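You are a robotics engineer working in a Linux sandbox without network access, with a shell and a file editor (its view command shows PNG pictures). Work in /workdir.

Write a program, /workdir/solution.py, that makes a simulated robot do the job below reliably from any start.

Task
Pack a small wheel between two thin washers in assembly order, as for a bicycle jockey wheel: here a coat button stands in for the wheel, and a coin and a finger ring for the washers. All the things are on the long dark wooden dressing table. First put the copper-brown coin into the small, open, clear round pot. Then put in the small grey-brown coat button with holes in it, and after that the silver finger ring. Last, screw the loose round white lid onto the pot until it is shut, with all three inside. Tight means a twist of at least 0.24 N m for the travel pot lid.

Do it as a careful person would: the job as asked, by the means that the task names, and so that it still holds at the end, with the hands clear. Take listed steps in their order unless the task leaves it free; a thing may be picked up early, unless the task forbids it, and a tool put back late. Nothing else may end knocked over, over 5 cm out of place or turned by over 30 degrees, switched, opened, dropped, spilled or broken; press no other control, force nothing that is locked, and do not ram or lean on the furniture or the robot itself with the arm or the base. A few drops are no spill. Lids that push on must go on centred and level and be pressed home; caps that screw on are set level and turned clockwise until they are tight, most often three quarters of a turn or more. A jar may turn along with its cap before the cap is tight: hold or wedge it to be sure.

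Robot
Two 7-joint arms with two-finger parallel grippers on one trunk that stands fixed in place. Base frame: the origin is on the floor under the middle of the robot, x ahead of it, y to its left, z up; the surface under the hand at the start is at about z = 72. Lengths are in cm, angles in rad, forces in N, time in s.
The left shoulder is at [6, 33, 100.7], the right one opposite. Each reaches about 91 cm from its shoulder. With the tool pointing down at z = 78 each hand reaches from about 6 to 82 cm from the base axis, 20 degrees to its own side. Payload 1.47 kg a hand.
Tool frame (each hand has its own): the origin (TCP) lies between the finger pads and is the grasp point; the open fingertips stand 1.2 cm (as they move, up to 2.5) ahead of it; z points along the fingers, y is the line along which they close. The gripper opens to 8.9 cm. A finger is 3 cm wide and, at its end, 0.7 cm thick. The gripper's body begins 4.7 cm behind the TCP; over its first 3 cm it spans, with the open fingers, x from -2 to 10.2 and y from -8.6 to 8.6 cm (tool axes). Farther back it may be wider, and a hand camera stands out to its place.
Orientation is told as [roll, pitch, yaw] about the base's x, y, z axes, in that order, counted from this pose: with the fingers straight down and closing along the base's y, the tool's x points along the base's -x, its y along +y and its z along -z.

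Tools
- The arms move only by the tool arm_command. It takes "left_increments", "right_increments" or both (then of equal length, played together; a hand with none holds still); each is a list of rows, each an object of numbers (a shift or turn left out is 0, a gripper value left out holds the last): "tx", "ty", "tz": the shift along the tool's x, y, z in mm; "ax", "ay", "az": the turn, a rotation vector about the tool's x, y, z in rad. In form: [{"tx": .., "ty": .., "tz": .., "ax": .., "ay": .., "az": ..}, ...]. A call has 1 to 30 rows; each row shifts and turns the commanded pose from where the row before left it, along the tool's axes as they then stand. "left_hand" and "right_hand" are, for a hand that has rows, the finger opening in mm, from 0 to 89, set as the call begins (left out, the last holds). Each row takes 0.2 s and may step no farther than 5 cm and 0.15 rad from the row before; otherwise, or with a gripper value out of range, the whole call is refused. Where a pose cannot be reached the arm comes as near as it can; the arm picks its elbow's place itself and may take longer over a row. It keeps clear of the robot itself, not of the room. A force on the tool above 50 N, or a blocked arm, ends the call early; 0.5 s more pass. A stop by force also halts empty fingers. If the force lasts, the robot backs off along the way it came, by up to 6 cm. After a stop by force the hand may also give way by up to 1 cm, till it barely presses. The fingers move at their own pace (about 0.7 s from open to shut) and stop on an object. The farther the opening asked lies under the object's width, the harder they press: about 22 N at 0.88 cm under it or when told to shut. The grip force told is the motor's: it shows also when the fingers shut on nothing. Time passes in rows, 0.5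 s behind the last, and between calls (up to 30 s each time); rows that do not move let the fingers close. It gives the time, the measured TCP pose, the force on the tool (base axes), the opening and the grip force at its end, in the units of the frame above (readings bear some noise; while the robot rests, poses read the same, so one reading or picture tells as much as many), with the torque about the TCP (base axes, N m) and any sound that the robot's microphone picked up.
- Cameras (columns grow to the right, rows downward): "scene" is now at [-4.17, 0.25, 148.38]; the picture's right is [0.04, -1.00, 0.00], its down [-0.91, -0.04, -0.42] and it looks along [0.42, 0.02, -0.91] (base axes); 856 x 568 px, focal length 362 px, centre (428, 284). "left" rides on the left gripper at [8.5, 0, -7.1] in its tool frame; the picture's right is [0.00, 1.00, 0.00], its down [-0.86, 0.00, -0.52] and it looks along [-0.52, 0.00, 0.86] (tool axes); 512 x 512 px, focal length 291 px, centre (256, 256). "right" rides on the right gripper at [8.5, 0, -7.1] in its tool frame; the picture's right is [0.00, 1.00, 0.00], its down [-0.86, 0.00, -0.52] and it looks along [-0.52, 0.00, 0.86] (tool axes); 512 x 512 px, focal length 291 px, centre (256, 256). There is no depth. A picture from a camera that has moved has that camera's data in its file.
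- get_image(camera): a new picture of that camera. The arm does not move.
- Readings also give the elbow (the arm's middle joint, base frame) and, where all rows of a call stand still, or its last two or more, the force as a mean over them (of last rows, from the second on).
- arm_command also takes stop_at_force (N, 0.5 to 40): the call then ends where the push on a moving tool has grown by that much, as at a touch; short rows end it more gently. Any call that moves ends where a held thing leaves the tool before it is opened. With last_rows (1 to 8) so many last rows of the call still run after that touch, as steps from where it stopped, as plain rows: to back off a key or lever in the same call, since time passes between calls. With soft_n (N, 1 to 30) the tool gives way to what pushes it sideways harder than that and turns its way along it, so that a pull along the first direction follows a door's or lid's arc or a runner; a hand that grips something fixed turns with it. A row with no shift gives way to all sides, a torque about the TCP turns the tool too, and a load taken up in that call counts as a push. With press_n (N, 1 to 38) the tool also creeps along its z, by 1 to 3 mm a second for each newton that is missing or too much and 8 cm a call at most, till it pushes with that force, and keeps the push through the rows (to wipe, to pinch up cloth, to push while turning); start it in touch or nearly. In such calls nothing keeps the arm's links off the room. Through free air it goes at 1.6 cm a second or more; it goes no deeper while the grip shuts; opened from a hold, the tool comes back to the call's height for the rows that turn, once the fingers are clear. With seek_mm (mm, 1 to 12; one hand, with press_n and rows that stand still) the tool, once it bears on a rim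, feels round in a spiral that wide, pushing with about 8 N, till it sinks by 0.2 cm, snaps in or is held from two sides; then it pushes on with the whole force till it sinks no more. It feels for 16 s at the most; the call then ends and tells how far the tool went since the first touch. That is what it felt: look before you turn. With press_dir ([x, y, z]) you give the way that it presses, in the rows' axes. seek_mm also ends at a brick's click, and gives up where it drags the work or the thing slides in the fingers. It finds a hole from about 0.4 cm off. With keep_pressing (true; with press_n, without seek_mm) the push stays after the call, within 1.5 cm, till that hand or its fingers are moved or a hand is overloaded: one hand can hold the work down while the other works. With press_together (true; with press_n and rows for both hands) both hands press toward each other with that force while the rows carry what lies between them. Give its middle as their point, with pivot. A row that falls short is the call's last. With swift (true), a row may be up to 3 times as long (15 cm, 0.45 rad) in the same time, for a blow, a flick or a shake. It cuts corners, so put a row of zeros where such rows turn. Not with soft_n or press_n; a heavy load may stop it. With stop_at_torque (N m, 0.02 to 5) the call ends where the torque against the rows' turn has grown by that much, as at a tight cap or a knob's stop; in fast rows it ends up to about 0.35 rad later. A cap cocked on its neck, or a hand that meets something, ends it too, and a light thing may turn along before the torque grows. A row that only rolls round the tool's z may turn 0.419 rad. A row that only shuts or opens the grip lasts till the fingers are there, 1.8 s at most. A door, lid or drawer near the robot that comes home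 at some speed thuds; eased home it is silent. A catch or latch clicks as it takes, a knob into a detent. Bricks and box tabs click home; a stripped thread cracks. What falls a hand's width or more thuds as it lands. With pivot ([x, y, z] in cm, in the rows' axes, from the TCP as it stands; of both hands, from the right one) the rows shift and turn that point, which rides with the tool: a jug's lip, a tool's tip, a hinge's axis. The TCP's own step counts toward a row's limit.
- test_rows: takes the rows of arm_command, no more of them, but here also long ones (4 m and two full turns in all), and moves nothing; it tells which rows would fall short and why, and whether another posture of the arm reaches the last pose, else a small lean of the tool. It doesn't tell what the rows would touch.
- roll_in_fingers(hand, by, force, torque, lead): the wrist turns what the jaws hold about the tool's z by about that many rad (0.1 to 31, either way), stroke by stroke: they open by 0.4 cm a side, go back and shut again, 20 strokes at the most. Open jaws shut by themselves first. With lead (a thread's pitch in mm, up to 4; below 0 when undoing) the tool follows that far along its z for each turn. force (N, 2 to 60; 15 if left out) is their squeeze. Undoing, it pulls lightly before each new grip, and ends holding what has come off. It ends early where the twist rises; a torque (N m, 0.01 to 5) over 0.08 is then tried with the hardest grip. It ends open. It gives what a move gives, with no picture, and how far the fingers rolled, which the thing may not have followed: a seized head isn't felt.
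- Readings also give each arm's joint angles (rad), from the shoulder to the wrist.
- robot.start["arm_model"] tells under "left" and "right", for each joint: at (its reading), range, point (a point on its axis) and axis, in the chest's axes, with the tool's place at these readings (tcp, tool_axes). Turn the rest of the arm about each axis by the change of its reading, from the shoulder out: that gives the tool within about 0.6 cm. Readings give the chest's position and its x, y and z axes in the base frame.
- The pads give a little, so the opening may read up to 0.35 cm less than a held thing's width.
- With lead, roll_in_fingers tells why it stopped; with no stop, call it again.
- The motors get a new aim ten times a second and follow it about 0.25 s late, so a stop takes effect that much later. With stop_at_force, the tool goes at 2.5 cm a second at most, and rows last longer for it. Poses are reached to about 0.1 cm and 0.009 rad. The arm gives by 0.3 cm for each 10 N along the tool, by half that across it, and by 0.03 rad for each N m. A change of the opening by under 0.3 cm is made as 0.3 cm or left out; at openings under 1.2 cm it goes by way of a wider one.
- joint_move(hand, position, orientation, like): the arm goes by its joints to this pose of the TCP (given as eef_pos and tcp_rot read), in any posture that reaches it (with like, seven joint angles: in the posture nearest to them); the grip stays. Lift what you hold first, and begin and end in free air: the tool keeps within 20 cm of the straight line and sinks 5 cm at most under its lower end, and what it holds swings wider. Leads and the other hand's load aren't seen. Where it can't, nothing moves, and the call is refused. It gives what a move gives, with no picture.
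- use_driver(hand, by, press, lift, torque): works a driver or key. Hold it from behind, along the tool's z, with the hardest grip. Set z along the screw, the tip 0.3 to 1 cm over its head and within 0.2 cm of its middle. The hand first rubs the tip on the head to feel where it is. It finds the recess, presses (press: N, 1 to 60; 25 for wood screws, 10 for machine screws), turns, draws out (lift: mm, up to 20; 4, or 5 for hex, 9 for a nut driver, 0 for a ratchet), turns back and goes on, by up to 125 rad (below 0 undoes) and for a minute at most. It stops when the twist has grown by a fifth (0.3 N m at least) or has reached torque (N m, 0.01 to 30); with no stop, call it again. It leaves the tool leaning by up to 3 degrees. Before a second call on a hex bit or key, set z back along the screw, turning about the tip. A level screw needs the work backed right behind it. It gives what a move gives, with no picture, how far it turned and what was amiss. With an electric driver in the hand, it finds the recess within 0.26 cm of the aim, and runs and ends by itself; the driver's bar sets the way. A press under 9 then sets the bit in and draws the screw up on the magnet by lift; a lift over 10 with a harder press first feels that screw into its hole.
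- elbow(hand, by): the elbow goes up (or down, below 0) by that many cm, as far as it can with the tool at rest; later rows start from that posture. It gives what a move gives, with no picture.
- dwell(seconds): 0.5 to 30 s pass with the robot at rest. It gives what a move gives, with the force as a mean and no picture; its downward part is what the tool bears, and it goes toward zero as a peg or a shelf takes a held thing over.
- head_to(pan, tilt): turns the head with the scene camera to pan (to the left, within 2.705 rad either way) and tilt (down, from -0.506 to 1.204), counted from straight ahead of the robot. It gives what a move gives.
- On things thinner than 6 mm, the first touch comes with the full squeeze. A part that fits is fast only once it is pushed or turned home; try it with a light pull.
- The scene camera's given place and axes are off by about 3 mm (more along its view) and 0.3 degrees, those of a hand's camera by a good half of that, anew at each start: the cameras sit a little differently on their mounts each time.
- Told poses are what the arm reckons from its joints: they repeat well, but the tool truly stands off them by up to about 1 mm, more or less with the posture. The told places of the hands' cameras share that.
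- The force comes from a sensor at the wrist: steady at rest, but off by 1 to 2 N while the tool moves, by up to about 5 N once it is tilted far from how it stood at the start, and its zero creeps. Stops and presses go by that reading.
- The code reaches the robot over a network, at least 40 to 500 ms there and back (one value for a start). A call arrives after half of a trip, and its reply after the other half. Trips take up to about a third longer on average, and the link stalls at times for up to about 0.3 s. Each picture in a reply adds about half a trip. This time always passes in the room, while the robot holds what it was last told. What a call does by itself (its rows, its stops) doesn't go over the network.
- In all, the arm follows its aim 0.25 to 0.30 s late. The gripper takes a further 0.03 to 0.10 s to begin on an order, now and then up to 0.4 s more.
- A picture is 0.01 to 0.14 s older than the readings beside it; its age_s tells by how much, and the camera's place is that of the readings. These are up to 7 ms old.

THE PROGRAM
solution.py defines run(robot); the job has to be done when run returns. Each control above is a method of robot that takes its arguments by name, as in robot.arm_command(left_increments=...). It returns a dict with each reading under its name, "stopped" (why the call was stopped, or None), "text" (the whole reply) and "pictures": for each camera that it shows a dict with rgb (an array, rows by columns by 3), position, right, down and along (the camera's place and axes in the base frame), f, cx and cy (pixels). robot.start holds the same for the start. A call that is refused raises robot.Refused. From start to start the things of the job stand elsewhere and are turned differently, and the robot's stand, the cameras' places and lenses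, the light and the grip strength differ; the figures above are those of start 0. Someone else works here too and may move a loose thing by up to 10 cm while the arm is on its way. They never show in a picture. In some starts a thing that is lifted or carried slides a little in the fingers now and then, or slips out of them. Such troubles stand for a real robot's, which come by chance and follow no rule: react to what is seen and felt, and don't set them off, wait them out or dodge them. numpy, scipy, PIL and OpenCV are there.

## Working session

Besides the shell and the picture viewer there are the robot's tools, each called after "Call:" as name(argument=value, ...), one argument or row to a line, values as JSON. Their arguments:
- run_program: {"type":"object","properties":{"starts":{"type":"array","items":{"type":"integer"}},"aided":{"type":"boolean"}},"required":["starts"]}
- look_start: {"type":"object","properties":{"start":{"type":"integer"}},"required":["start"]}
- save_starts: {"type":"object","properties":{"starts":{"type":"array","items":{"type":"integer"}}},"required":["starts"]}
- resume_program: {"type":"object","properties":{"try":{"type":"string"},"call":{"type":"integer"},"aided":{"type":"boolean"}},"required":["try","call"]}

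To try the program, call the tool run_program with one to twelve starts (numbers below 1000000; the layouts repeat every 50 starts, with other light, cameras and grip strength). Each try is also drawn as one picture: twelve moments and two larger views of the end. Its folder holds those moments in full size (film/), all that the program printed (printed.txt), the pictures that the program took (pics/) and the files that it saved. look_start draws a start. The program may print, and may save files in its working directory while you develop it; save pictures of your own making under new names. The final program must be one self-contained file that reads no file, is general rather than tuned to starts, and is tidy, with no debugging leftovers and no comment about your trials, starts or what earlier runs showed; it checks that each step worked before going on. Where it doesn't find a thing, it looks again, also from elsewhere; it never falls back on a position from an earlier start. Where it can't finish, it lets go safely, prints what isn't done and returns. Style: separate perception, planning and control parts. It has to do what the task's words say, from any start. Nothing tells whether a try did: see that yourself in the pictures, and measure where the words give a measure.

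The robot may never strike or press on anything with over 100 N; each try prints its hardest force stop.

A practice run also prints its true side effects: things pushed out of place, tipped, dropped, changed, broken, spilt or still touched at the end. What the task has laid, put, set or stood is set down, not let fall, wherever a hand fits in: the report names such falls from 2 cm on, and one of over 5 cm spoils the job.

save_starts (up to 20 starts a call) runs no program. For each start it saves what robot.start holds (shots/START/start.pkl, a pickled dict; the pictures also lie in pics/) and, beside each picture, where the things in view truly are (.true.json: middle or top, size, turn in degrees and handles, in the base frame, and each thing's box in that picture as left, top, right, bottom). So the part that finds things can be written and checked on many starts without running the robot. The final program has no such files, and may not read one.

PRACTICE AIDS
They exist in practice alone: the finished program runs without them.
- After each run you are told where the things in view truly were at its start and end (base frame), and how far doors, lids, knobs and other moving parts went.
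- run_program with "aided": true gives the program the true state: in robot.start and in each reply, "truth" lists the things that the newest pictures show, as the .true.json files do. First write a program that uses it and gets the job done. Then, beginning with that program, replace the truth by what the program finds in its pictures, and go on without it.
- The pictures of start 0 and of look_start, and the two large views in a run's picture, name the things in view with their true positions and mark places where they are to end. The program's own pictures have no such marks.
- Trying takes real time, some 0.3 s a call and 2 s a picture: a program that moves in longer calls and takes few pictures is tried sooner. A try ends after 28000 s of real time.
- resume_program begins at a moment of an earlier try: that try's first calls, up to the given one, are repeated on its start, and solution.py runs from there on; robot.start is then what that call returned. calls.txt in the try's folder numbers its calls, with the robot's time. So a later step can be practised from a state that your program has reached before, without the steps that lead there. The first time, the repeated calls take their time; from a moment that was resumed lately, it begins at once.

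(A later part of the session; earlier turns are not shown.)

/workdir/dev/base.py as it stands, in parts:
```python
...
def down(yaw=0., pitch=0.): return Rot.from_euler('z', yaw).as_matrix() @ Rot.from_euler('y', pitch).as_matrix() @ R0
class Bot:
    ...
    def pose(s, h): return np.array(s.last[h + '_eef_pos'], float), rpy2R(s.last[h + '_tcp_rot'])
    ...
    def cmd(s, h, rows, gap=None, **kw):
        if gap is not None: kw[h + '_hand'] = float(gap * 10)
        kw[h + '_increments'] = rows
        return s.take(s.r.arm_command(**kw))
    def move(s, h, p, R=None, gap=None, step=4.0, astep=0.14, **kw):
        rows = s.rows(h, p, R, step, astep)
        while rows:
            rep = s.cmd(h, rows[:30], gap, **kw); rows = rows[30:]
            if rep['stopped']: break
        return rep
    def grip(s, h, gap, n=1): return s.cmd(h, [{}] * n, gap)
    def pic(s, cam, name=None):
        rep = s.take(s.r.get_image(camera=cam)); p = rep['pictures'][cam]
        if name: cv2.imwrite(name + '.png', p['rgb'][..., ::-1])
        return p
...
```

```bash
cd /workdir; for D in $(ls -d runs/* | tail -2); do cat $D/printed.txt; done | sort -k2,2 -k3,3 | cut -c1-100
```

```text
OK  p0.45 dx+0.00 press0.0 f0.5 rel41 dz0.04 (1.54, 17.4) t0 moved 0.1
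OK  p0.45 dx+0.01 press0.0 f0.5 rel0 dz0.04 (1.64, 17.1) t0 moved 0.0
OK  p0.45 dx+0.16 press0.12 f2.9 rel42 dz0.00 (1.33, 0.6) t0 moved 0.4
OK  p0.45 dx+0.17 press0.12 f2.7 rel21 dz0.01 (1.51, 16.5) t0 moved 0.0
OK  p0.45 dx+0.31 press0.12 f3.1 rel25 dz0.01 (1.51, 16.4) t0 moved 0.1
OK  p0.45 dx+0.37 press0.0 f0.2 rel44 dz0.00 (1.34, 0.6) t0 moved 0.1
OK  p0.45 dx-0.02 press0.0 f0.1 rel14 dz0.07 (1.51, 15.7) t1 moved 0.1
OK  p0.45 dx-0.07 press0.12 f2.9 rel21 dz0.00 (1.51, 18.4) t0 moved 0.1
OK  p0.45 dx-0.12 press0.0 f0.6 rel12 dz0.05 (1.51, 16.3) t1 moved 0.1
OK  p0.45 dx-0.21 press0.0 f0.4 rel16 dz0.05 (1.54, 17.9) t2 moved 0.1
OK  p0.55 dx+0.03 press0.12 f2.6 rel25 dz0.00 (1.51, 18.2) t0 moved 0.0
OK  p0.55 dx+0.04 press0.12 f2.8 rel19 dz0.00 (1.51, 18.5) t0 moved 0.0
OK  p0.55 dx+0.15 press0.0 f1.0 rel26 dz0.01 (1.54, 18.7) t0 moved 0.1
OK  p0.55 dx+0.15 press0.12 f2.7 rel9 dz-0.01 (1.57, 16.1) t0 moved 0.0
OK  p0.55 dx+0.16 press0.12 f2.6 rel27 dz0.00 (1.51, 18.4) t0 moved 0.1
OK  p0.55 dx+0.25 press0.0 f0.3 rel21 dz0.00 (1.54, 18.1) t1 moved 0.1
OK  p0.55 dx-0.02 press0.0 f0.6 rel5 dz0.02 (1.54, 15.3) t0 moved 0.1
OK  p0.55 dx-0.04 press0.12 f2.7 rel15 dz0.00 (1.51, 17.0) t0 moved 0.1
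OK  p0.55 dx-0.15 press0.12 f2.5 rel34 dz0.00 (1.56, 16.0) t0 moved 0.1
OK  p0.55 dx-0.17 press0.12 f2.8 rel18 dz-0.01 (1.51, 18.3) t0 moved 0.1
OK  p0.55 dx-0.17 press0.12 f3.2 rel14 dz0.01 (1.54, 17.8) t0 moved 0.2
OK  p0.55 dx-0.18 press0.0 f0.0 rel22 dz0.00 (1.54, 16.4) t0 moved 0.0
OK  p0.55 dx-0.18 press0.12 f2.7 rel11 dz0.00 (1.54, 16.1) t0 moved 0.1
OK  p0.65 dx+0.00 press0.12 f2.9 rel40 dz0.00 (1.54, 16.0) t1 moved 0.1
OK  p0.65 dx+0.07 press0.0 f0.2 rel9 dz0.01 (1.56, 16.6) t0 moved 0.0
OK  p0.65 dx+0.08 press0.0 f0.4 rel18 dz0.01 (1.54, 18.1) t0 moved 0.0
OK  p0.65 dx+0.10 press0.12 f2.3 rel30 dz0.01 (1.54, 17.1) t3 moved 0.1
OK  p0.65 dx+0.11 press0.0 f0.1 rel15 dz0.05 (1.54, 16.3) t2 moved 0.0
OK  p0.65 dx+0.12 press0.12 f3.0 rel35 dz0.01 (1.56, 16.8) t0 moved 0.1
OK  p0.65 dx+0.13 press0.12 f2.8 rel10 dz0.00 (1.56, 16.4) t0 moved 0.1
OK  p0.65 dx+0.17 press0.0 f0.3 rel23 dz0.01 (1.51, 18.6) t1 moved 0.1
OK  p0.65 dx+0.18 press0.0 f0.5 rel32 dz0.00 (1.57, 18.0) t0 moved 0.0
OK  p0.65 dx+0.18 press0.0 f0.7 rel37 dz0.01 (1.56, 16.2) t0 moved 0.0
OK  p0.65 dx+0.21 press0.12 f3.1 rel23 dz0.00 (1.54, 18.8) t1 moved 0.0
OK  p0.65 dx+0.22 press0.12 f3.0 rel26 dz0.01 (1.51, 18.2) t0 moved 0.1
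OK  p0.65 dx+0.23 press0.0 f0.4 rel20 dz0.00 (1.54, 18.4) t1 moved 0.1
OK  p0.65 dx+0.29 press0.12 f3.1 rel17 dz-0.01 (1.51, 18.5) t0 moved 0.1
OK  p0.65 dx+0.30 press0.0 f0.4 rel17 dz0.00 (1.51, 18.4) t1 moved 0.0
OK  p0.65 dx+0.31 press0.0 f0.1 rel16 dz0.00 (1.54, 18.1) t0 moved 0.1
OK  p0.65 dx-0.03 press0.12 f2.7 rel29 dz0.00 (1.51, 17.7) t0 moved 0.1
OK  p0.65 dx-0.12 press0.12 f2.3 rel15 dz0.00 (1.54, 16.9) t0 moved 0.1
OK  p0.65 dx-0.15 press0.0 f0.6 rel12 dz0.01 (1.51, 17.7) t0 moved 0.0
OK  p0.65 dx-0.21 press0.0 f0.7 rel33 dz0.00 (1.51, 18.2) t0 moved 0.0
BAD p0.45 dx+0.02 press0.0 f0.2 rel6 dz0.24 (1.27, 0.0) t0 moved 0.2
BAD p0.45 dx+0.09 press0.12 f3.2 rel2 dz0.00 (1.28, 1.2) t0 moved 1.6
BAD p0.45 dx+0.11 press0.0 f0.8 rel25 dz-0.01 (1.25, 0.0) t180 moved 0.0
BAD p0.45 dx+0.19 press0.12 f2.7 rel39 dz0.00 (1.27, 0.1) t0 moved 0.6
BAD p0.45 dx+0.23 press0.0 f0.4 rel13 dz0.00 (1.27, 0.7) t0 moved 1.1
BAD p0.45 dx+0.26 press0.0 f0.8 rel17 dz0.00 (1.28, 0.1) t180 moved 0.0
BAD p0.45 dx+0.32 press0.0 f0.4 rel32 dz-0.03 (1.28, 0.1) t0 moved 1.7
BAD p0.45 dx+0.33 press0.12 f2.6 rel15 dz0.00 (1.28, 1.2) t180 moved 0.0
BAD p0.45 dx+0.35 press0.0 f0.2 rel31 dz0.00 (1.25, 0.0) t180 moved 0.0
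BAD p0.45 dx+0.36 press0.12 f2.9 rel19 dz0.00 (1.27, 0.6) t0 moved 0.4
BAD p0.45 dx-0.03 press0.0 f0.6 rel11 dz0.07 (1.51, 16.5) t0 moved 0.7
BAD p0.45 dx-0.05 press0.12 f2.9 rel14 dz0.00 (1.28, 0.2) t180 moved 0.0
BAD p0.45 dx-0.08 press0.12 f3.0 rel42 dz0.21 (1.27, 0.1) t0 moved 0.2
BAD p0.45 dx-0.12 press0.0 f0.5 rel41 dz0.00 (1.28, 0.1) t0 moved 8.5
BAD p0.45 dx-0.14 press0.12 f3.6 rel39 dz0.08 (1.31, 0.1) t0 moved 0.4
BAD p0.45 dx-0.17 press0.0 f0.7 rel18 dz0.00 (1.25, 0.0) t180 moved 0.0
BAD p0.45 dx-0.22 press0.0 f0.5 rel37 dz0.06 (1.31, 0.1) t0 moved 0.4
BAD p0.45 dx-0.25 press0.0 f0.3 rel6 dz0.18 (1.31, 0.2) t0 moved 0.4
BAD p0.45 dx-0.25 press0.0 f0.9 rel2 dz0.00 (1.25, 0.0) t180 moved 0.0
BAD p0.55 dx+0.02 press0.0 f0.2 rel3 dz0.22 (1.25, 0.2) t0 moved 0.4
BAD p0.55 dx+0.05 press0.0 f0.0 rel7 dz0.10 (1.27, 0.1) t0 moved 0.9
BAD p0.55 dx+0.16 press0.0 f1.0 rel7 dz0.04 (1.57, 15.2) t0 moved 3.5
BAD p0.55 dx+0.16 press0.12 f3.2 rel2 dz0.00 (1.31, 0.1) t0 moved 0.4
BAD p0.55 dx+0.18 press0.12 f2.8 rel3 dz0.00 (1.35, 0.3) t0 moved 0.4
BAD p0.55 dx+0.20 press0.0 f0.6 rel3 dz0.00 (1.33, 0.0) t0 moved 1.3
BAD p0.55 dx+0.22 press0.0 f0.5 rel4 dz0.00 (1.33, 0.1) t0 moved 0.3
BAD p0.55 dx+0.27 press0.0 f0.6 rel42 dz-0.01 (1.25, 0.0) t180 moved 0.0
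BAD p0.55 dx+0.30 press0.0 f0.1 rel32 dz0.00 (1.33, 0.0) t0 moved 1.1
BAD p0.55 dx-0.02 press0.0 f0.6 rel30 dz0.00 (1.25, 0.0) t180 moved 0.0
BAD p0.55 dx-0.11 press0.0 f0.6 rel29 dz0.00 (1.25, 0.1) t180 moved 0.0
BAD p0.55 dx-0.20 press0.0 f0.5 rel6 dz-0.01 (1.33, 0.0) t0 moved 0.7
BAD p0.65 dx+0.06 press0.0 f0.2 rel9 dz0.05 (1.51, 16.3) t0 moved 0.8
BAD p0.65 dx+0.29 press0.0 f0.8 rel15 dz0.02 (1.25, 0.1) t180 moved 23.2
BAD p0.65 dx-0.05 press0.0 f0.5 rel29 dz0.00 (1.25, 0.1) t180 moved 0.0
BAD p0.65 dx-0.10 press0.0 f0.6 rel2 dz0.00 (1.27, 0.1) t0 moved 0.5
BAD p0.65 dx-0.10 press0.12 f2.8 rel3 dz0.02 (1.27, 0.1) t0 moved 0.7
BAD p0.65 dx-0.21 press0.0 f0.6 rel42 dz0.01 (1.25, 0.1) t0 moved 0.6
```

```bash
cd /workdir
cat > dev/e8.py <<'E'
def run(robot):
    b = Bot(robot); L = b.last
    rng = np.random.default_rng(int(robot.start['left_eef_pos'][0] * 100))
    h, n, w, yaw = 'right', 'finger ring', 1.6, -2.3
    c = np.array(b.truth[n]['centre'])
    wall = c[0] < 50
    b.move(h, [c[0], c[1], 95], down(yaw, 0.5), gap=w + 0.7)
    b.move(h, [c[0], c[1], 84], down(yaw, 0.5))
    b.pic(h, h)
    for k in range(36):
        c = np.array(b.truth[n]['centre']); ry = np.radians(b.truth[n]['yaw'])
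        if c[2] < 71: break
        press = 0.12
        if wall:
            pitch = (0.55, 0.8, 1.05)[k // 12]; yaw = -2.3 + rng.uniform(-0.4, 0.4); dx = rng.uniform(-0.12, 0.12); dy = 0.95 + rng.uniform(-0.1, 0.1); g0, g1 = 1.3, 0
        else:
            pitch = (0.95, 1.15, 1.3)[k // 12]; dx = rng.uniform(-0.1, 0.4); dy = 0; g0, g1 = 2.3, 1.3
            yaw = ry + np.round((-2.3 - ry) / (np.pi / 4)) * np.pi / 4 + rng.uniform(-0.12, 0.12)
        R = down(yaw, pitch)
        off = R @ np.array([-1.5, 0, 2.5]); fw = np.array([-np.cos(yaw), -np.sin(yaw), 0])
        p = np.array([c[0], c[1], 72.5]) - off + fw * dx + R[:, 1] * dy
        if k % 12 == 0: b.move(h, p + [0, 0, 3], R, gap=g0)
        b.move(h, p, R, gap=g0)
        if wall or np.linalg.norm(b.pose(h)[0] - p) > 0.12: b.move(h, p, R)
        rows = b.rows(h, p - [0, 0, 0.9], R, 0.1)
        b.cmd(h, rows, stop_at_force=2)
        d = R.T @ [0, 0, -press * 10]; b.cmd(h, [dict(tx=float(d[0]), ty=float(d[1]), tz=float(d[2]))])
        q, Rq = b.pose(h); e = q + Rq @ [-1.5, 0, 2.5] - c; f0 = L[h + '_contact_force'][2]
        b.grip(h, g1); g = (L[h + '_finger_gap'], L[h + '_grasp_force']); dz = L[h + '_eef_pos'][2] - q[2]
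        b.move(h, q + [0, 0, 0.8], R, step=0.4); t = b.truth[n]
        ok = t['centre'][2] > 72.4
        print(f"{'OK ' if ok else 'BAD'} {'W' if wall else 'O'} p{pitch} dx{e @ fw:+.2f} dy{e @ R[:, 1]:.2f} z{e[2] + 0.1:.2f} rel{np.degrees(ry - yaw) % 45:.0f} dz{dz:.2f} {g} t{t['tilt']} moved {np.linalg.norm(np.array(t['centre'][:2]) - c[:2]):.1f}")
        if ok: b.move(h, q + [0, 0, 0.15], R, step=0.4)
        b.grip(h, g0)
        if wall: b.move(h, q + [0, 0, 0.6], R)
E
cat dev/base.py dev/e8.py > solution.py
```

```text
(no output)
```

Call:
run_program(
  starts=[3,14],
  aided=true,
)

```text
start 3: the program ran to its end; ended at 355 s after 249 calls; force stops 1, the hardest at 51 N; side effects: none; picture: runs/011_start3/film.png
truly, at the start (base frame, cm): coin middle [51.2, 18.8, 72.1], turned 21.0 degrees; travel pot middle [65.0, 9.7, 75.1], turned -92.0 degrees; coat button middle [54.5, -4.8, 72.2], turned 35.0 degrees; finger ring middle [52.0, -17.0, 72.1], turned -90.0 degrees; toner cap middle [73.8, -21.6, 84.4], turned -40.0 degrees; travel pot lid middle [60.0, -8.0, 72.7], turned -90.0 degrees; coral lip tint cap middle [75.0, -13.7, 80.4], turned -78.0 degrees; toner bottle middle [73.8, -21.6, 79.0], turned -40.0 degrees; sun cream tube middle [76.2, -18.1, 77.9], turned 105.0 degrees
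truly, at the end (base frame, cm): coin middle [51.2, 18.8, 72.1], turned 21.0 degrees; travel pot middle [65.0, 9.7, 75.1], turned -92.0 degrees; coat button middle [54.5, -4.8, 72.2], turned 35.0 degrees; finger ring middle [52.0, -18.4, 72.1], turned -83.0 degrees; travel pot lid middle [60.0, -8.0, 72.7], turned -90.0 degrees; toner bottle middle [73.8, -21.6, 79.0], turned -40.0 degrees; toner cap middle [73.8, -21.6, 84.4], turned -40.0 degrees; coral lip tint middle [75.0, -13.7, 75.8], turned -78.0 degrees; coral lip tint cap middle [75.0, -13.7, 80.4], turned -78.0 degrees; sun cream tube middle [76.2, -18.1, 77.9], turned 105.0 degrees; sun cream tube cap middle [76.2, -18.1, 73.3], turned 105.0 degrees; eye cream jar lid middle [75.6, -26.3, 76.2], turned -90.0 degrees; eye cream jar middle [75.6, -26.3, 74.5], turned -90.0 degrees; violet perfume middle [79.0, -21.3, 75.9], turned -40.0 degrees; violet perfume cap middle [79.0, -21.3, 78.8], turned -40.0 degrees; powder compact lid middle [76.3, -33.7, 73.9], turned to -0.0 degrees (shut 0.0, open 110.0)
truly, parts that move: powder compact lid turns from 0 (shut) to 110 (open) degrees: -0 at the start, -0 to -0 on the way, -0 at the end
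 p0.95 dx+0.06 dy0.07 z-0.00 rel44 dz-0.01 (1.64, 16.6) t1 moved 0.0
BAD O p0.95 dx+0.27 dy-0.03 z-0.00 rel41 dz0.01 (1.25, 0.0) t0 moved 1.5
BAD O p0.95 dx-0.05 dy-0.00 z0.01 rel6 dz-0.01 (1.33, 0.1) t0 moved 1.0
BAD O p0.95 dx+0.22 dy0.04 z0.02 rel43 dz0.00 (1.27, 0.1) t0 moved 1.9
OK  O p0.95 dx+0.15 dy-0.05 z-0.01 rel41 dz0.00 (1.64, 16.9) t1 moved 0.0
OK  O p0.95 dx+0.23 dy0.05 z0.01 rel41 dz0.00 (1.64, 17.1) t1 moved 0.1
BAD O p0.95 dx-0.05 dy0.02 z0.02 rel40 dz-0.01 (1.33, 0.0) t0 moved 0.4
BAD O p0.95 dx-0.04 dy-0.04 z0.01 rel2 dz0.01 (1.25, 0.0) t0 moved 0.7
BAD O p0.95 dx+0.35 dy0.07 z0.01 rel44 dz-0.01 (1.35, 0.0) t0 moved 0.8
OK  O p0.95 dx+0.13 dy0.06 z-0.01 rel39 dz0.00 (1.56, 17.5) t1 moved 0.0
OK  O p0.95 dx+0.08 dy-0.01 z0.01 rel4 dz0.00 (1.64, 17.2) t1 moved 0.1
OK  O p1.15 dx+0.34 dy0.04 z0.00 rel38 dz0.01 (1.61, 18.1) t1 moved 0.0
OK  O p1.15 dx+0.36 dy-0.03 z0.02 rel6 dz0.00 (1.64, 18.1) t0 moved 0.0
OK  O p1.15 dx+0.25 dy0.05 z0.00 rel3 dz0.03 (1.64, 17.2) t0 moved 0.0
BAD O p1.15 dx-0.02 dy0.07 z0.01 rel2 dz-0.01 (1.25, 0.1) t0 moved 0.6
OK  O p1.15 dx+0.20 dy0.04 z0.02 rel1 dz0.01 (1.64, 16.8) t1 moved 0.0
OK  O p1.15 dx+0.18 dy0.03 z0.02 rel1 dz0.00 (1.64, 17.2) t0 moved 0.1
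BAD O p1.15 dx-0.10 dy0.05 z-0.00 rel39 dz0.00 (1.27, 0.0) t0 moved 0.6
OK  O p1.15 dx-0.03 dy0.07 z-0.01 rel5 dz-0.01 (1.27, 0.8) t0 moved 0.4
OK  O p1.15 dx+0.04 dy-0.00 z-0.00 rel39 dz0.00 (1.56, 16.6) t0 moved 0.0
OK  O p1.15 dx+0.18 dy-0.01 z-0.01 rel43 dz0.00 (1.64, 17.5) t1 moved 0.0
OK  O p1.15 dx+0.04 dy0.04 z-0.01 rel1 dz0.00 (1.64, 17.0) t0 moved 0.0
BAD O p1.15 dx+0.38 dy0.02 z0.01 rel4 dz0.13 (0.91, 0.8) t0 moved 0.4
BAD O p1.3 dx-0.07 dy0.02 z0.83 rel42 dz-0.05 (1.33, 0.0) t0 moved 0.0
BAD O p1.3 dx+0.23 dy0.37 z0.66 rel3 dz-0.03 (1.33, 0.1) t0 moved 0.0
BAD O p1.3 dx+0.22 dy0.03 z0.59 rel1 dz-0.01 (1.33, 0.0) t0 moved 0.0
BAD O p1.3 dx+0.37 dy0.34 z0.68 rel5 dz-0.05 (1.33, 0.0) t0 moved 0.0
BAD O p1.3 dx+0.14 dy-0.15 z0.64 rel42 dz-0.02 (1.33, 0.0) t0 moved 0.0
BAD O p1.3 dx+0.12 dy0.28 z0.80 rel2 dz-0.03 (1.33, 0.0) t0 moved 0.0
BAD O p1.3 dx+0.08 dy-0.03 z0.66 rel1 dz-0.01 (1.33, 0.1) t0 moved 0.0
BAD O p1.3 dx+0.14 dy-0.02 z0.66 rel40 dz-0.03 (1.33, 0.3) t0 moved 0.0
BAD O p1.3 dx+0.07 dy0.36 z0.69 rel1 dz0.01 (1.33, 0.0) t0 moved 0.0
BAD O p1.3 dx+0.18 dy0.41 z0.68 rel5 dz-0.02 (1.33, 0.0) t0 moved 0.0
BAD O p1.3 dx+0.35 dy-0.18 z0.65 rel39 dz-0.02 (1.33, 0.1) t0 moved 0.0
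BAD O p1.3 dx+0.24 dy0.06 z0.71 rel39 dz0.00 (1.33, 0.0) t0 moved 0.0

start 14: the program ran to its end; ended at 413 s after 324 calls; force stops 1, the hardest at 50 N; side effects: none; picture: runs/011_start14/film.png
truly, at the start (base frame, cm): coin middle [48.7, 18.6, 72.1], turned 110.0 degrees; travel pot middle [57.2, 12.1, 75.1], turned 12.0 degrees; coat button middle [47.5, -3.2, 72.2], turned -25.0 degrees; finger ring middle [47.0, -17.0, 72.1], turned -90.0 degrees; toner cap middle [68.8, -21.6, 84.4], turned -40.0 degrees; travel pot lid middle [55.0, -8.0, 72.7], turned -90.0 degrees; coral lip tint cap middle [70.0, -13.7, 80.4], turned -78.0 degrees; toner bottle middle [68.8, -21.6, 79.0], turned -40.0 degrees; sun cream tube middle [71.2, -18.1, 77.9], turned 105.0 degrees; coral lip tint middle [70.0, -13.7, 75.8], turned -78.0 degrees; serum cap middle [75.7, -14.3, 81.0], turned -160.0 degrees; violet perfume cap middle [74.0, -21.3, 78.8], turned -40.0 degrees; powder brush middle [67.3, 3.3, 73.2], turned -32.0 degrees; eye cream jar lid middle [70.6, -26.3, 76.2], turned -90.0 degrees; baby oil cap middle [77.4, -26.7, 83.7], turned -82.0 degrees; sun cream tube cap middle [71.2, -18.1, 73.3], turned 105.0 degrees
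truly, at the end (base frame, cm): coin middle [48.7, 18.6, 72.1], turned 110.0 degrees; travel pot middle [57.2, 12.1, 75.1], turned 12.0 degrees; coat button middle [47.5, -3.2, 72.2], turned -25.0 degrees; finger ring middle [48.1, -21.3, 72.1], turned -34.0 degrees; travel pot lid middle [55.0, -8.0, 72.7], turned -90.0 degrees; toner bottle middle [68.8, -21.6, 79.0], turned -40.0 degrees; toner cap middle [68.8, -21.6, 84.4], turned -40.0 degrees; eye cream jar middle [70.6, -26.3, 74.5], turned -90.0 degrees; eye cream jar lid middle [70.6, -26.3, 76.2], turned -90.0 degrees; coral lip tint middle [70.0, -13.7, 75.8], turned -78.0 degrees; sun cream tube cap middle [71.2, -18.1, 73.3], turned 105.0 degrees; sun cream tube middle [71.2, -18.1, 77.9], turned 105.0 degrees; coral lip tint cap middle [70.0, -13.7, 80.4], turned -78.0 degrees; powder compact lid middle [71.3, -33.7, 73.9], turned to -0.0 degrees (shut 0.0, open 110.0); powder compact middle [71.4, -33.7, 72.9], turned -90.0 degrees; violet perfume middle [74.0, -21.3, 75.9], turned -40.0 degrees
truly, parts that move: powder compact lid turns from 0 (shut) to 110 (open) degrees: -0 at the start, -0 to -0 on the way, -0 at the end
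00 rel17 dz-0.02 (0.29, 24.7) t0 moved 0.5
OK  W p0.55 dx+0.09 dy0.95 z0.00 rel38 dz-0.02 (0.29, 24.4) t2 moved 0.3
OK  W p0.55 dx-0.07 dy0.95 z0.01 rel15 dz-0.04 (0.29, 24.7) t1 moved 0.3
BAD W p0.55 dx+0.05 dy0.88 z-0.01 rel43 dz-0.03 (0.32, 24.9) t0 moved 0.2
BAD W p0.55 dx+0.02 dy0.84 z0.01 rel2 dz0.12 (0.0, 22.3) t0 moved 0.2
OK  W p0.55 dx+0.10 dy1.02 z0.00 rel22 dz0.01 (0.29, 24.6) t1 moved 0.4
OK  W p0.55 dx+0.08 dy0.84 z0.02 rel20 dz-0.03 (0.29, 24.5) t0 moved 0.3
OK  W p0.55 dx+0.09 dy1.06 z0.01 rel31 dz-0.06 (0.29, 24.7) t1 moved 0.5
OK  W p0.55 dx-0.01 dy0.84 z0.00 rel16 dz-0.02 (0.29, 24.7) t1 moved 0.3
BAD W p0.55 dx-0.09 dy0.96 z0.01 rel39 dz0.13 (0.0, 23.1) t0 moved 0.5
BAD W p0.55 dx+0.10 dy1.01 z-0.01 rel39 dz0.13 (0.0, 21.6) t0 moved 0.4
OK  W p0.8 dx-0.09 dy0.92 z0.01 rel3 dz-0.03 (0.29, 24.8) t0 moved 0.3
OK  W p0.8 dx+0.01 dy1.09 z0.02 rel14 dz-0.05 (0.29, 24.7) t0 moved 0.4
OK  W p0.8 dx+0.05 dy0.96 z-0.01 rel23 dz-0.04 (0.29, 24.9) t0 moved 0.4
OK  W p0.8 dx+0.08 dy1.02 z-0.02 rel27 dz-0.03 (0.29, 25.3) t0 moved 0.4
OK  W p0.8 dx-0.03 dy1.08 z0.01 rel38 dz-0.04 (0.29, 25.0) t2 moved 0.6
OK  W p0.8 dx+0.06 dy0.94 z-0.01 rel9 dz-0.01 (0.29, 24.9) t1 moved 0.3
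OK  W p0.8 dx-0.07 dy1.04 z-0.01 rel4 dz-0.03 (0.29, 24.9) t2 moved 0.3
OK  W p0.8 dx+0.14 dy1.03 z-0.00 rel37 dz-0.01 (0.29, 24.3) t1 moved 0.4
OK  W p0.8 dx-0.05 dy0.88 z-0.01 rel20 dz-0.03 (0.29, 25.0) t0 moved 0.3
OK  W p0.8 dx-0.03 dy1.02 z0.00 rel43 dz0.03 (0.29, 24.3) t0 moved 0.4
OK  W p0.8 dx-0.04 dy1.08 z0.00 rel28 dz-0.03 (0.29, 25.0) t2 moved 0.5
OK  W p0.8 dx+0.14 dy0.97 z0.00 rel38 dz-0.01 (0.29, 24.7) t0 moved 0.4
OK  W p1.05 dx-0.14 dy1.01 z0.00 rel28 dz0.00 (0.29, 25.2) t1 moved 0.5
OK  W p1.05 dx+0.03 dy0.90 z0.00 rel25 dz-0.02 (0.29, 25.4) t1 moved 0.4
OK  W p1.05 dx+0.19 dy1.05 z0.00 rel22 dz-0.03 (0.29, 25.1) t0 moved 0.4
OK  W p1.05 dx+0.03 dy0.85 z0.01 rel16 dz-0.02 (0.29, 24.4) t0 moved 0.3
BAD W p1.05 dx-0.07 dy0.96 z0.08 rel37 dz0.09 (0.0, 22.3) t0 moved 0.4
OK  W p1.05 dx-0.07 dy1.02 z-0.01 rel31 dz0.04 (0.29, 25.5) t0 moved 0.4
OK  W p1.05 dx-0.04 dy1.03 z0.05 rel31 dz0.01 (0.29, 25.0) t1 moved 0.5
BAD W p1.05 dx-0.07 dy1.03 z0.06 rel35 dz0.10 (0.0, 22.3) t0 moved 0.4
OK  W p1.05 dx+0.02 dy0.93 z0.00 rel7 dz-0.03 (0.29, 25.1) t0 moved 0.4
OK  W p1.05 dx+0.16 dy1.02 z0.02 rel22 dz-0.03 (0.29, 25.0) t1 moved 0.4
OK  W p1.05 dx+0.09 dy0.85 z0.01 rel43 dz0.07 (0.29, 24.4) t0 moved 0.2
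OK  W p1.05 dx-0.08 dy0.98 z0.09 rel7 dz-0.01 (0.29, 24.4) t3 moved 0.4
```

```bash
cd /workdir; for D in $(ls -d runs/* | tail -2); do head -14 $D/printed.txt; done | cut -c1-100
```

```text
OK  W p0.55 dx-0.05 dy0.94 z0.01 rel8 dz0.00 (0.29, 24.1) t0 moved 0.3
OK  W p0.55 dx-0.13 dy1.02 z0.00 rel17 dz-0.02 (0.29, 24.7) t0 moved 0.5
OK  W p0.55 dx+0.09 dy0.95 z0.00 rel38 dz-0.02 (0.29, 24.4) t2 moved 0.3
OK  W p0.55 dx-0.07 dy0.95 z0.01 rel15 dz-0.04 (0.29, 24.7) t1 moved 0.3
BAD W p0.55 dx+0.05 dy0.88 z-0.01 rel43 dz-0.03 (0.32, 24.9) t0 moved 0.2
BAD W p0.55 dx+0.02 dy0.84 z0.01 rel2 dz0.12 (0.0, 22.3) t0 moved 0.2
OK  W p0.55 dx+0.10 dy1.02 z0.00 rel22 dz0.01 (0.29, 24.6) t1 moved 0.4
OK  W p0.55 dx+0.08 dy0.84 z0.02 rel20 dz-0.03 (0.29, 24.5) t0 moved 0.3
OK  W p0.55 dx+0.09 dy1.06 z0.01 rel31 dz-0.06 (0.29, 24.7) t1 moved 0.5
OK  W p0.55 dx-0.01 dy0.84 z0.00 rel16 dz-0.02 (0.29, 24.7) t1 moved 0.3
BAD W p0.55 dx-0.09 dy0.96 z0.01 rel39 dz0.13 (0.0, 23.1) t0 moved 0.5
BAD W p0.55 dx+0.10 dy1.01 z-0.01 rel39 dz0.13 (0.0, 21.6) t0 moved 0.4
OK  W p0.8 dx-0.09 dy0.92 z0.01 rel3 dz-0.03 (0.29, 24.8) t0 moved 0.3
OK  W p0.8 dx+0.01 dy1.09 z0.02 rel14 dz-0.05 (0.29, 24.7) t0 moved 0.4
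OK  O p0.95 dx+0.12 dy-0.03 z0.01 rel45 dz0.00 (1.64, 17.1) t1 moved 0.1
OK  O p0.95 dx+0.06 dy0.07 z-0.00 rel44 dz-0.01 (1.64, 16.6) t1 moved 0.0
BAD O p0.95 dx+0.27 dy-0.03 z-0.00 rel41 dz0.01 (1.25, 0.0) t0 moved 1.5
BAD O p0.95 dx-0.05 dy-0.00 z0.01 rel6 dz-0.01 (1.33, 0.1) t0 moved 1.0
BAD O p0.95 dx+0.22 dy0.04 z0.02 rel43 dz0.00 (1.27, 0.1) t0 moved 1.9
OK  O p0.95 dx+0.15 dy-0.05 z-0.01 rel41 dz0.00 (1.64, 16.9) t1 moved 0.0
OK  O p0.95 dx+0.23 dy0.05 z0.01 rel41 dz0.00 (1.64, 17.1) t1 moved 0.1
BAD O p0.95 dx-0.05 dy0.02 z0.02 rel40 dz-0.01 (1.33, 0.0) t0 moved 0.4
BAD O p0.95 dx-0.04 dy-0.04 z0.01 rel2 dz0.01 (1.25, 0.0) t0 moved 0.7
BAD O p0.95 dx+0.35 dy0.07 z0.01 rel44 dz-0.01 (1.35, 0.0) t0 moved 0.8
OK  O p0.95 dx+0.13 dy0.06 z-0.01 rel39 dz0.00 (1.56, 17.5) t1 moved 0.0
OK  O p0.95 dx+0.08 dy-0.01 z0.01 rel4 dz0.00 (1.64, 17.2) t1 moved 0.1
OK  O p1.15 dx+0.34 dy0.04 z0.00 rel38 dz0.01 (1.61, 18.1) t1 moved 0.0
OK  O p1.15 dx+0.36 dy-0.03 z0.02 rel6 dz0.00 (1.64, 18.1) t0 moved 0.0
```

```bash
cd /workdir
cat > dev/e9.py <<'E'
def run(robot):
    b = Bot(robot); L = b.last; h = 'right'
    pot = np.array(b.truth['travel pot']['centre']); lid = np.array(b.truth['travel pot lid']['centre'])
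    press = 12 if pot[1] > 2 else 30
    def settle(h, p, R):
        for i in range(3):
            if np.linalg.norm(b.pose(h)[0] - p) < 0.08: break
            b.move(h, p, R)
    def tr():
        a, c = b.truth['travel pot'], b.truth['travel pot lid']
        return f"pot {a['centre']} {a['yaw']} {a['tilt']} lid {c['centre']} {c['yaw']} {c['tilt']} {c['foot_top_z']}"
    def show(tag): print(tag, L[h + '_eef_pos'], L[h + '_tcp_rot'][2], 'F', L[h + '_contact_force'], 'M', L[h + '_moment'], L[h + '_finger_gap'], L[h + '_grasp_force'], tr(), L['stopped'], L['text'].split('head pan')[1].split('\n')[1:])
    b.move('left', [40, 30, 100], down(0))
    R = down(0.5)
    p = np.array([lid[0], lid[1], 72.45 + 2.33])
    b.move(h, p + [0, 0, 10], R, gap=6); b.pic(h); b.move(h, p, R); settle(h, p, R)
    b.grip(h, 0); show('grip')
    b.move(h, p + [0, 0, 8], R, step=2); b.pic(h, 'held')
    q = np.array([pot[0], pot[1], 78.6 + 0.45 + 2.33])
    b.move(h, q + [0, 0, 1], R, step=2); b.move(h, q, R); settle(h, q, R); b.pic(h, 'over'); show('over')
    b.move(h, q - [0, 0, 2.5], R, step=0.1, stop_at_force=4); show('touch'); b.pic(h, 'touch')
    b.cmd(h, [{}] * 5, press_n=press); show('press')
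    for i in range(14):
        b.cmd(h, [{'az': 0.1}] * 4, press_n=press, stop_at_torque=0.6); show(f'turn {i}')
        if L['stopped']: break
    b.pic(h, 'end')
    b.grip(h, 6); b.move(h, q + [0, 0, 8], None); b.pic(h, 'end2'); show('end')
E
cat dev/base.py dev/e9.py > solution.py
```

```text
(no output)
```

Call:
run_program(
  starts=[9,18],
  aided=true,
)

```text
start 9: the program crashed; ended at 20 s after 13 calls; force stops 0; side effects: travel pot/cap is still touched; picture: runs/012_start9/film.png
truly, at the start (base frame, cm): coin middle [52.0, 18.0, 72.1], turned -90.0 degrees; travel pot middle [53.4, 4.6, 75.1], turned 143.0 degrees; coat button middle [48.3, -5.1, 72.2], turned -164.0 degrees; finger ring middle [52.0, -17.0, 72.1], turned -90.0 degrees; travel pot lid middle [60.0, -8.0, 72.7], turned -90.0 degrees; toner cap middle [73.8, -21.6, 84.4], turned -40.0 degrees; coral lip tint cap middle [75.0, -13.7, 80.4], turned -78.0 degrees; toner bottle middle [73.8, -21.6, 79.0], turned -40.0 degrees; sun cream tube middle [76.2, -18.1, 77.9], turned 105.0 degrees; eye cream jar lid middle [75.6, -26.3, 76.2], turned -90.0 degrees; coral lip tint middle [75.0, -13.7, 75.8], turned -78.0 degrees; violet perfume cap middle [79.0, -21.3, 78.8], turned -40.0 degrees; hair dryer middle [85.8, 29.3, 75.4], turned 90.0 degrees; eye cream jar middle [75.6, -26.3, 74.5], turned -90.0 degrees; serum cap middle [80.7, -14.3, 81.0], turned -160.0 degrees; sun cream tube cap middle [76.2, -18.1, 73.3], turned 105.0 degrees
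truly, at the end (base frame, cm): coin middle [52.0, 18.0, 72.1], turned -90.0 degrees; travel pot middle [53.4, 4.6, 75.1], turned 143.0 degrees; coat button middle [48.3, -5.1, 72.2], turned -164.0 degrees; travel pot lid middle [53.3, 4.5, 79.3], turned -90.0 degrees; powder brush middle [72.3, 3.3, 73.2], turned -32.0 degrees; top chest drawer middle [61.2, 8.9, 58.8], slid to 0.0 (shut 0.0, open 32.8); hair brush middle [78.5, 3.0, 73.2], turned -86.0 degrees; coral lip tint cap middle [75.0, -13.7, 80.4], turned -78.0 degrees; coral lip tint middle [75.0, -13.7, 75.8], turned -78.0 degrees; sun cream tube middle [76.2, -18.1, 77.9], turned 105.0 degrees; sun cream tube cap middle [76.2, -18.1, 73.3], turned 105.0 degrees; serum cap middle [80.7, -14.3, 81.0], turned -160.0 degrees; toner bottle middle [73.8, -21.6, 79.0], turned -40.0 degrees; serum bottle middle [80.7, -14.3, 77.2], turned -160.0 degrees; hair dryer middle [85.8, 29.3, 75.4], turned 90.0 degrees; violet perfume middle [79.0, -21.3, 75.9], turned -40.0 degrees
truly, parts that move: top chest drawer slides from 0 (shut) to 328 (open) mm: 0 at the start, 0 to 0 on the way, 0 at the end
grip [60.1, -7.98, 74.82] 0.505 F [0.2, -0.2, 1.9] M [0.01, 0.01, 0.0] 4.73 27.8 pot [53.4, 4.6, 75.1] 143.0 0 lid [60.0, -8.0, 72.8] -90.0 0 [72.0, 73.5] None []
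Traceback (most recent call last):
  File "solution.py", line 66, in run
    b.move(h, q + [0, 0, 1], R, step=2); b.move(h, q, R); settle(h, q, R); b.pic(h, 'over'); show('over')
                                                                                             ~~~~^^^^^^^^
  File "solution.py", line 58, in show
    def show(tag): print(tag, L[h + '_eef_pos'], L[h + '_tcp_rot'][2], 'F', L[h + '_contact_force'], 'M', L[h + '_moment'], L[h + '_finger_gap'], L[h + '_grasp_force'], tr(), L['stopped'], L['text'].split('head pan')[1].split('\n')[1:])
                                                                                                                                                                                             ~~~~~~~~~~~~~~~~~~~~~~~~~~~^^^
IndexError: list index out of range

start 18: the program crashed; ended at 17 s after 11 calls; force stops 0; side effects: travel pot/cap is still touched; picture: runs/012_start18/film.png
truly, at the start (base frame, cm): coin middle [52.0, 18.0, 72.1], turned -90.0 degrees; travel pot middle [47.3, 1.3, 75.1], turned -176.0 degrees; coat button middle [48.9, -6.1, 72.2], turned -104.0 degrees; finger ring middle [51.0, -18.3, 72.1], turned 139.0 degrees; toner cap middle [73.8, -21.6, 84.4], turned -40.0 degrees; travel pot lid middle [60.0, -8.0, 72.7], turned -90.0 degrees; toner bottle middle [73.8, -21.6, 79.0], turned -40.0 degrees; coral lip tint cap middle [75.0, -13.7, 80.4], turned -78.0 degrees; sun cream tube middle [76.2, -18.1, 77.9], turned 105.0 degrees; eye cream jar lid middle [75.6, -26.3, 76.2], turned -90.0 degrees; coral lip tint middle [75.0, -13.7, 75.8], turned -78.0 degrees; violet perfume cap middle [79.0, -21.3, 78.8], turned -40.0 degrees
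truly, at the end (base frame, cm): coin middle [52.0, 18.0, 72.1], turned -90.0 degrees; travel pot middle [47.3, 1.3, 75.1], turned -176.0 degrees; coat button middle [48.9, -6.1, 72.2], turned -104.0 degrees; finger ring middle [51.0, -18.3, 72.1], turned 139.0 degrees; travel pot lid middle [47.5, 1.2, 79.2], turned -90.0 degrees; powder brush middle [72.3, 3.3, 73.2], turned -32.0 degrees; top chest drawer middle [61.2, 8.9, 58.8], slid to 0.0 (shut 0.0, open 32.8); coral lip tint cap middle [75.0, -13.7, 80.4], turned -78.0 degrees; coral lip tint middle [75.0, -13.7, 75.8], turned -78.0 degrees; hair brush middle [78.5, 3.0, 73.2], turned -86.0 degrees; sun cream tube middle [76.2, -18.1, 77.9], turned 105.0 degrees; toner cap middle [73.8, -21.6, 84.4], turned -40.0 degrees; toner bottle middle [73.8, -21.6, 79.0], turned -40.0 degrees; sun cream tube cap middle [76.2, -18.1, 73.3], turned 105.0 degrees; violet perfume middle [79.0, -21.3, 75.9], turned -40.0 degrees; eye cream jar lid middle [75.6, -26.3, 76.2], turned -90.0 degrees
truly, parts that move: top chest drawer slides from 0 (shut) to 328 (open) mm: 0 at the start, 0 to 0 on the way, 0 at the end
grip [59.97, -8.04, 74.83] 0.499 F [0.2, -0.2, 0.2] M [0.02, 0.02, 0.0] 4.72 28.5 pot [47.3, 1.3, 75.1] -176.0 0 lid [60.1, -8.2, 72.8] -90.0 0 [72.0, 73.5] None []
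Traceback (most recent call last):
  File "solution.py", line 66, in run
    b.move(h, q + [0, 0, 1], R, step=2); b.move(h, q, R); settle(h, q, R); b.pic(h, 'over'); show('over')
                                                                                             ~~~~^^^^^^^^
  File "solution.py", line 58, in show
    def show(tag): print(tag, L[h + '_eef_pos'], L[h + '_tcp_rot'][2], 'F', L[h + '_contact_force'], 'M', L[h + '_moment'], L[h + '_finger_gap'], L[h + '_grasp_force'], tr(), L['stopped'], L['text'].split('head pan')[1].split('\n')[1:])
                                                                                                                                                                                             ~~~~~~~~~~~~~~~~~~~~~~~~~~~^^^
IndexError: list index out of range
```

```bash
cd /workdir; for D in $(ls -d runs/* | tail -2); do echo $D; cat $D/printed.txt | head -12; done | cut -c1-300
```

```text
runs/012_start18
grip [59.97, -8.04, 74.83] 0.499 F [0.2, -0.2, 0.2] M [0.02, 0.02, 0.0] 4.72 28.5 pot [47.3, 1.3, 75.1] -176.0 0 lid [60.1, -8.2, 72.8] -90.0 0 [72.0, 73.5] None []
Traceback (most recent call last):
  File "solution.py", line 66, in run
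    b.move(h, q + [0, 0, 1], R, step=2); b.move(h, q, R); settle(h, q, R); b.pic(h, 'over'); show('over')
                                                                                             ~~~~^^^^^^^^
  File "solution.py", line 58, in show
    def show(tag): print(tag, L[h + '_eef_pos'], L[h + '_tcp_rot'][2], 'F', L[h + '_contact_force'], 'M', L[h + '_moment'], L[h + '_finger_gap'], L[h + '_grasp_force'], tr(), L['stopped'], L['text'].split('head pan')[1].split('\n')[1:])
                                                                                                                                                                                             ~~~~~~~~~~~~~~~~~~~~~~~~~~~^^^
runs/012_start9
grip [60.1, -7.98, 74.82] 0.505 F [0.2, -0.2, 1.9] M [0.01, 0.01, 0.0] 4.73 27.8 pot [53.4, 4.6, 75.1] 143.0 0 lid [60.0, -8.0, 72.8] -90.0 0 [72.0, 73.5] None []
Traceback (most recent call last):
  File "solution.py", line 66, in run
    b.move(h, q + [0, 0, 1], R, step=2); b.move(h, q, R); settle(h, q, R); b.pic(h, 'over'); show('over')
                                                                                             ~~~~^^^^^^^^
  File "solution.py", line 58, in show
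    def show(tag): print(tag, L[h + '_eef_pos'], L[h + '_tcp_rot'][2], 'F', L[h + '_contact_force'], 'M', L[h + '_moment'], L[h + '_finger_gap'], L[h + '_grasp_force'], tr(), L['stopped'], L['text'].split('head pan')[1].split('\n')[1:])
                                                                                                                                                                                             ~~~~~~~~~~~~~~~~~~~~~~~~~~~^^^
```

```bash
cd /workdir; sed -i "s/L\['text'\].split('head pan')\[1\].split('\\\\n')\[1:\]/L['text'].split('head pan')[-1].split('\\\\n')[1:][:4]/" dev/e9.py; grep -n "head pan" dev/e9.py | cut -c150-; cat dev/base.py dev/e9.py > solution.py
```

```text
L[h + '_grasp_force'], tr(), L['stopped'], L['text'].split('head pan')[-1].split('\n')[1:][:4])
```

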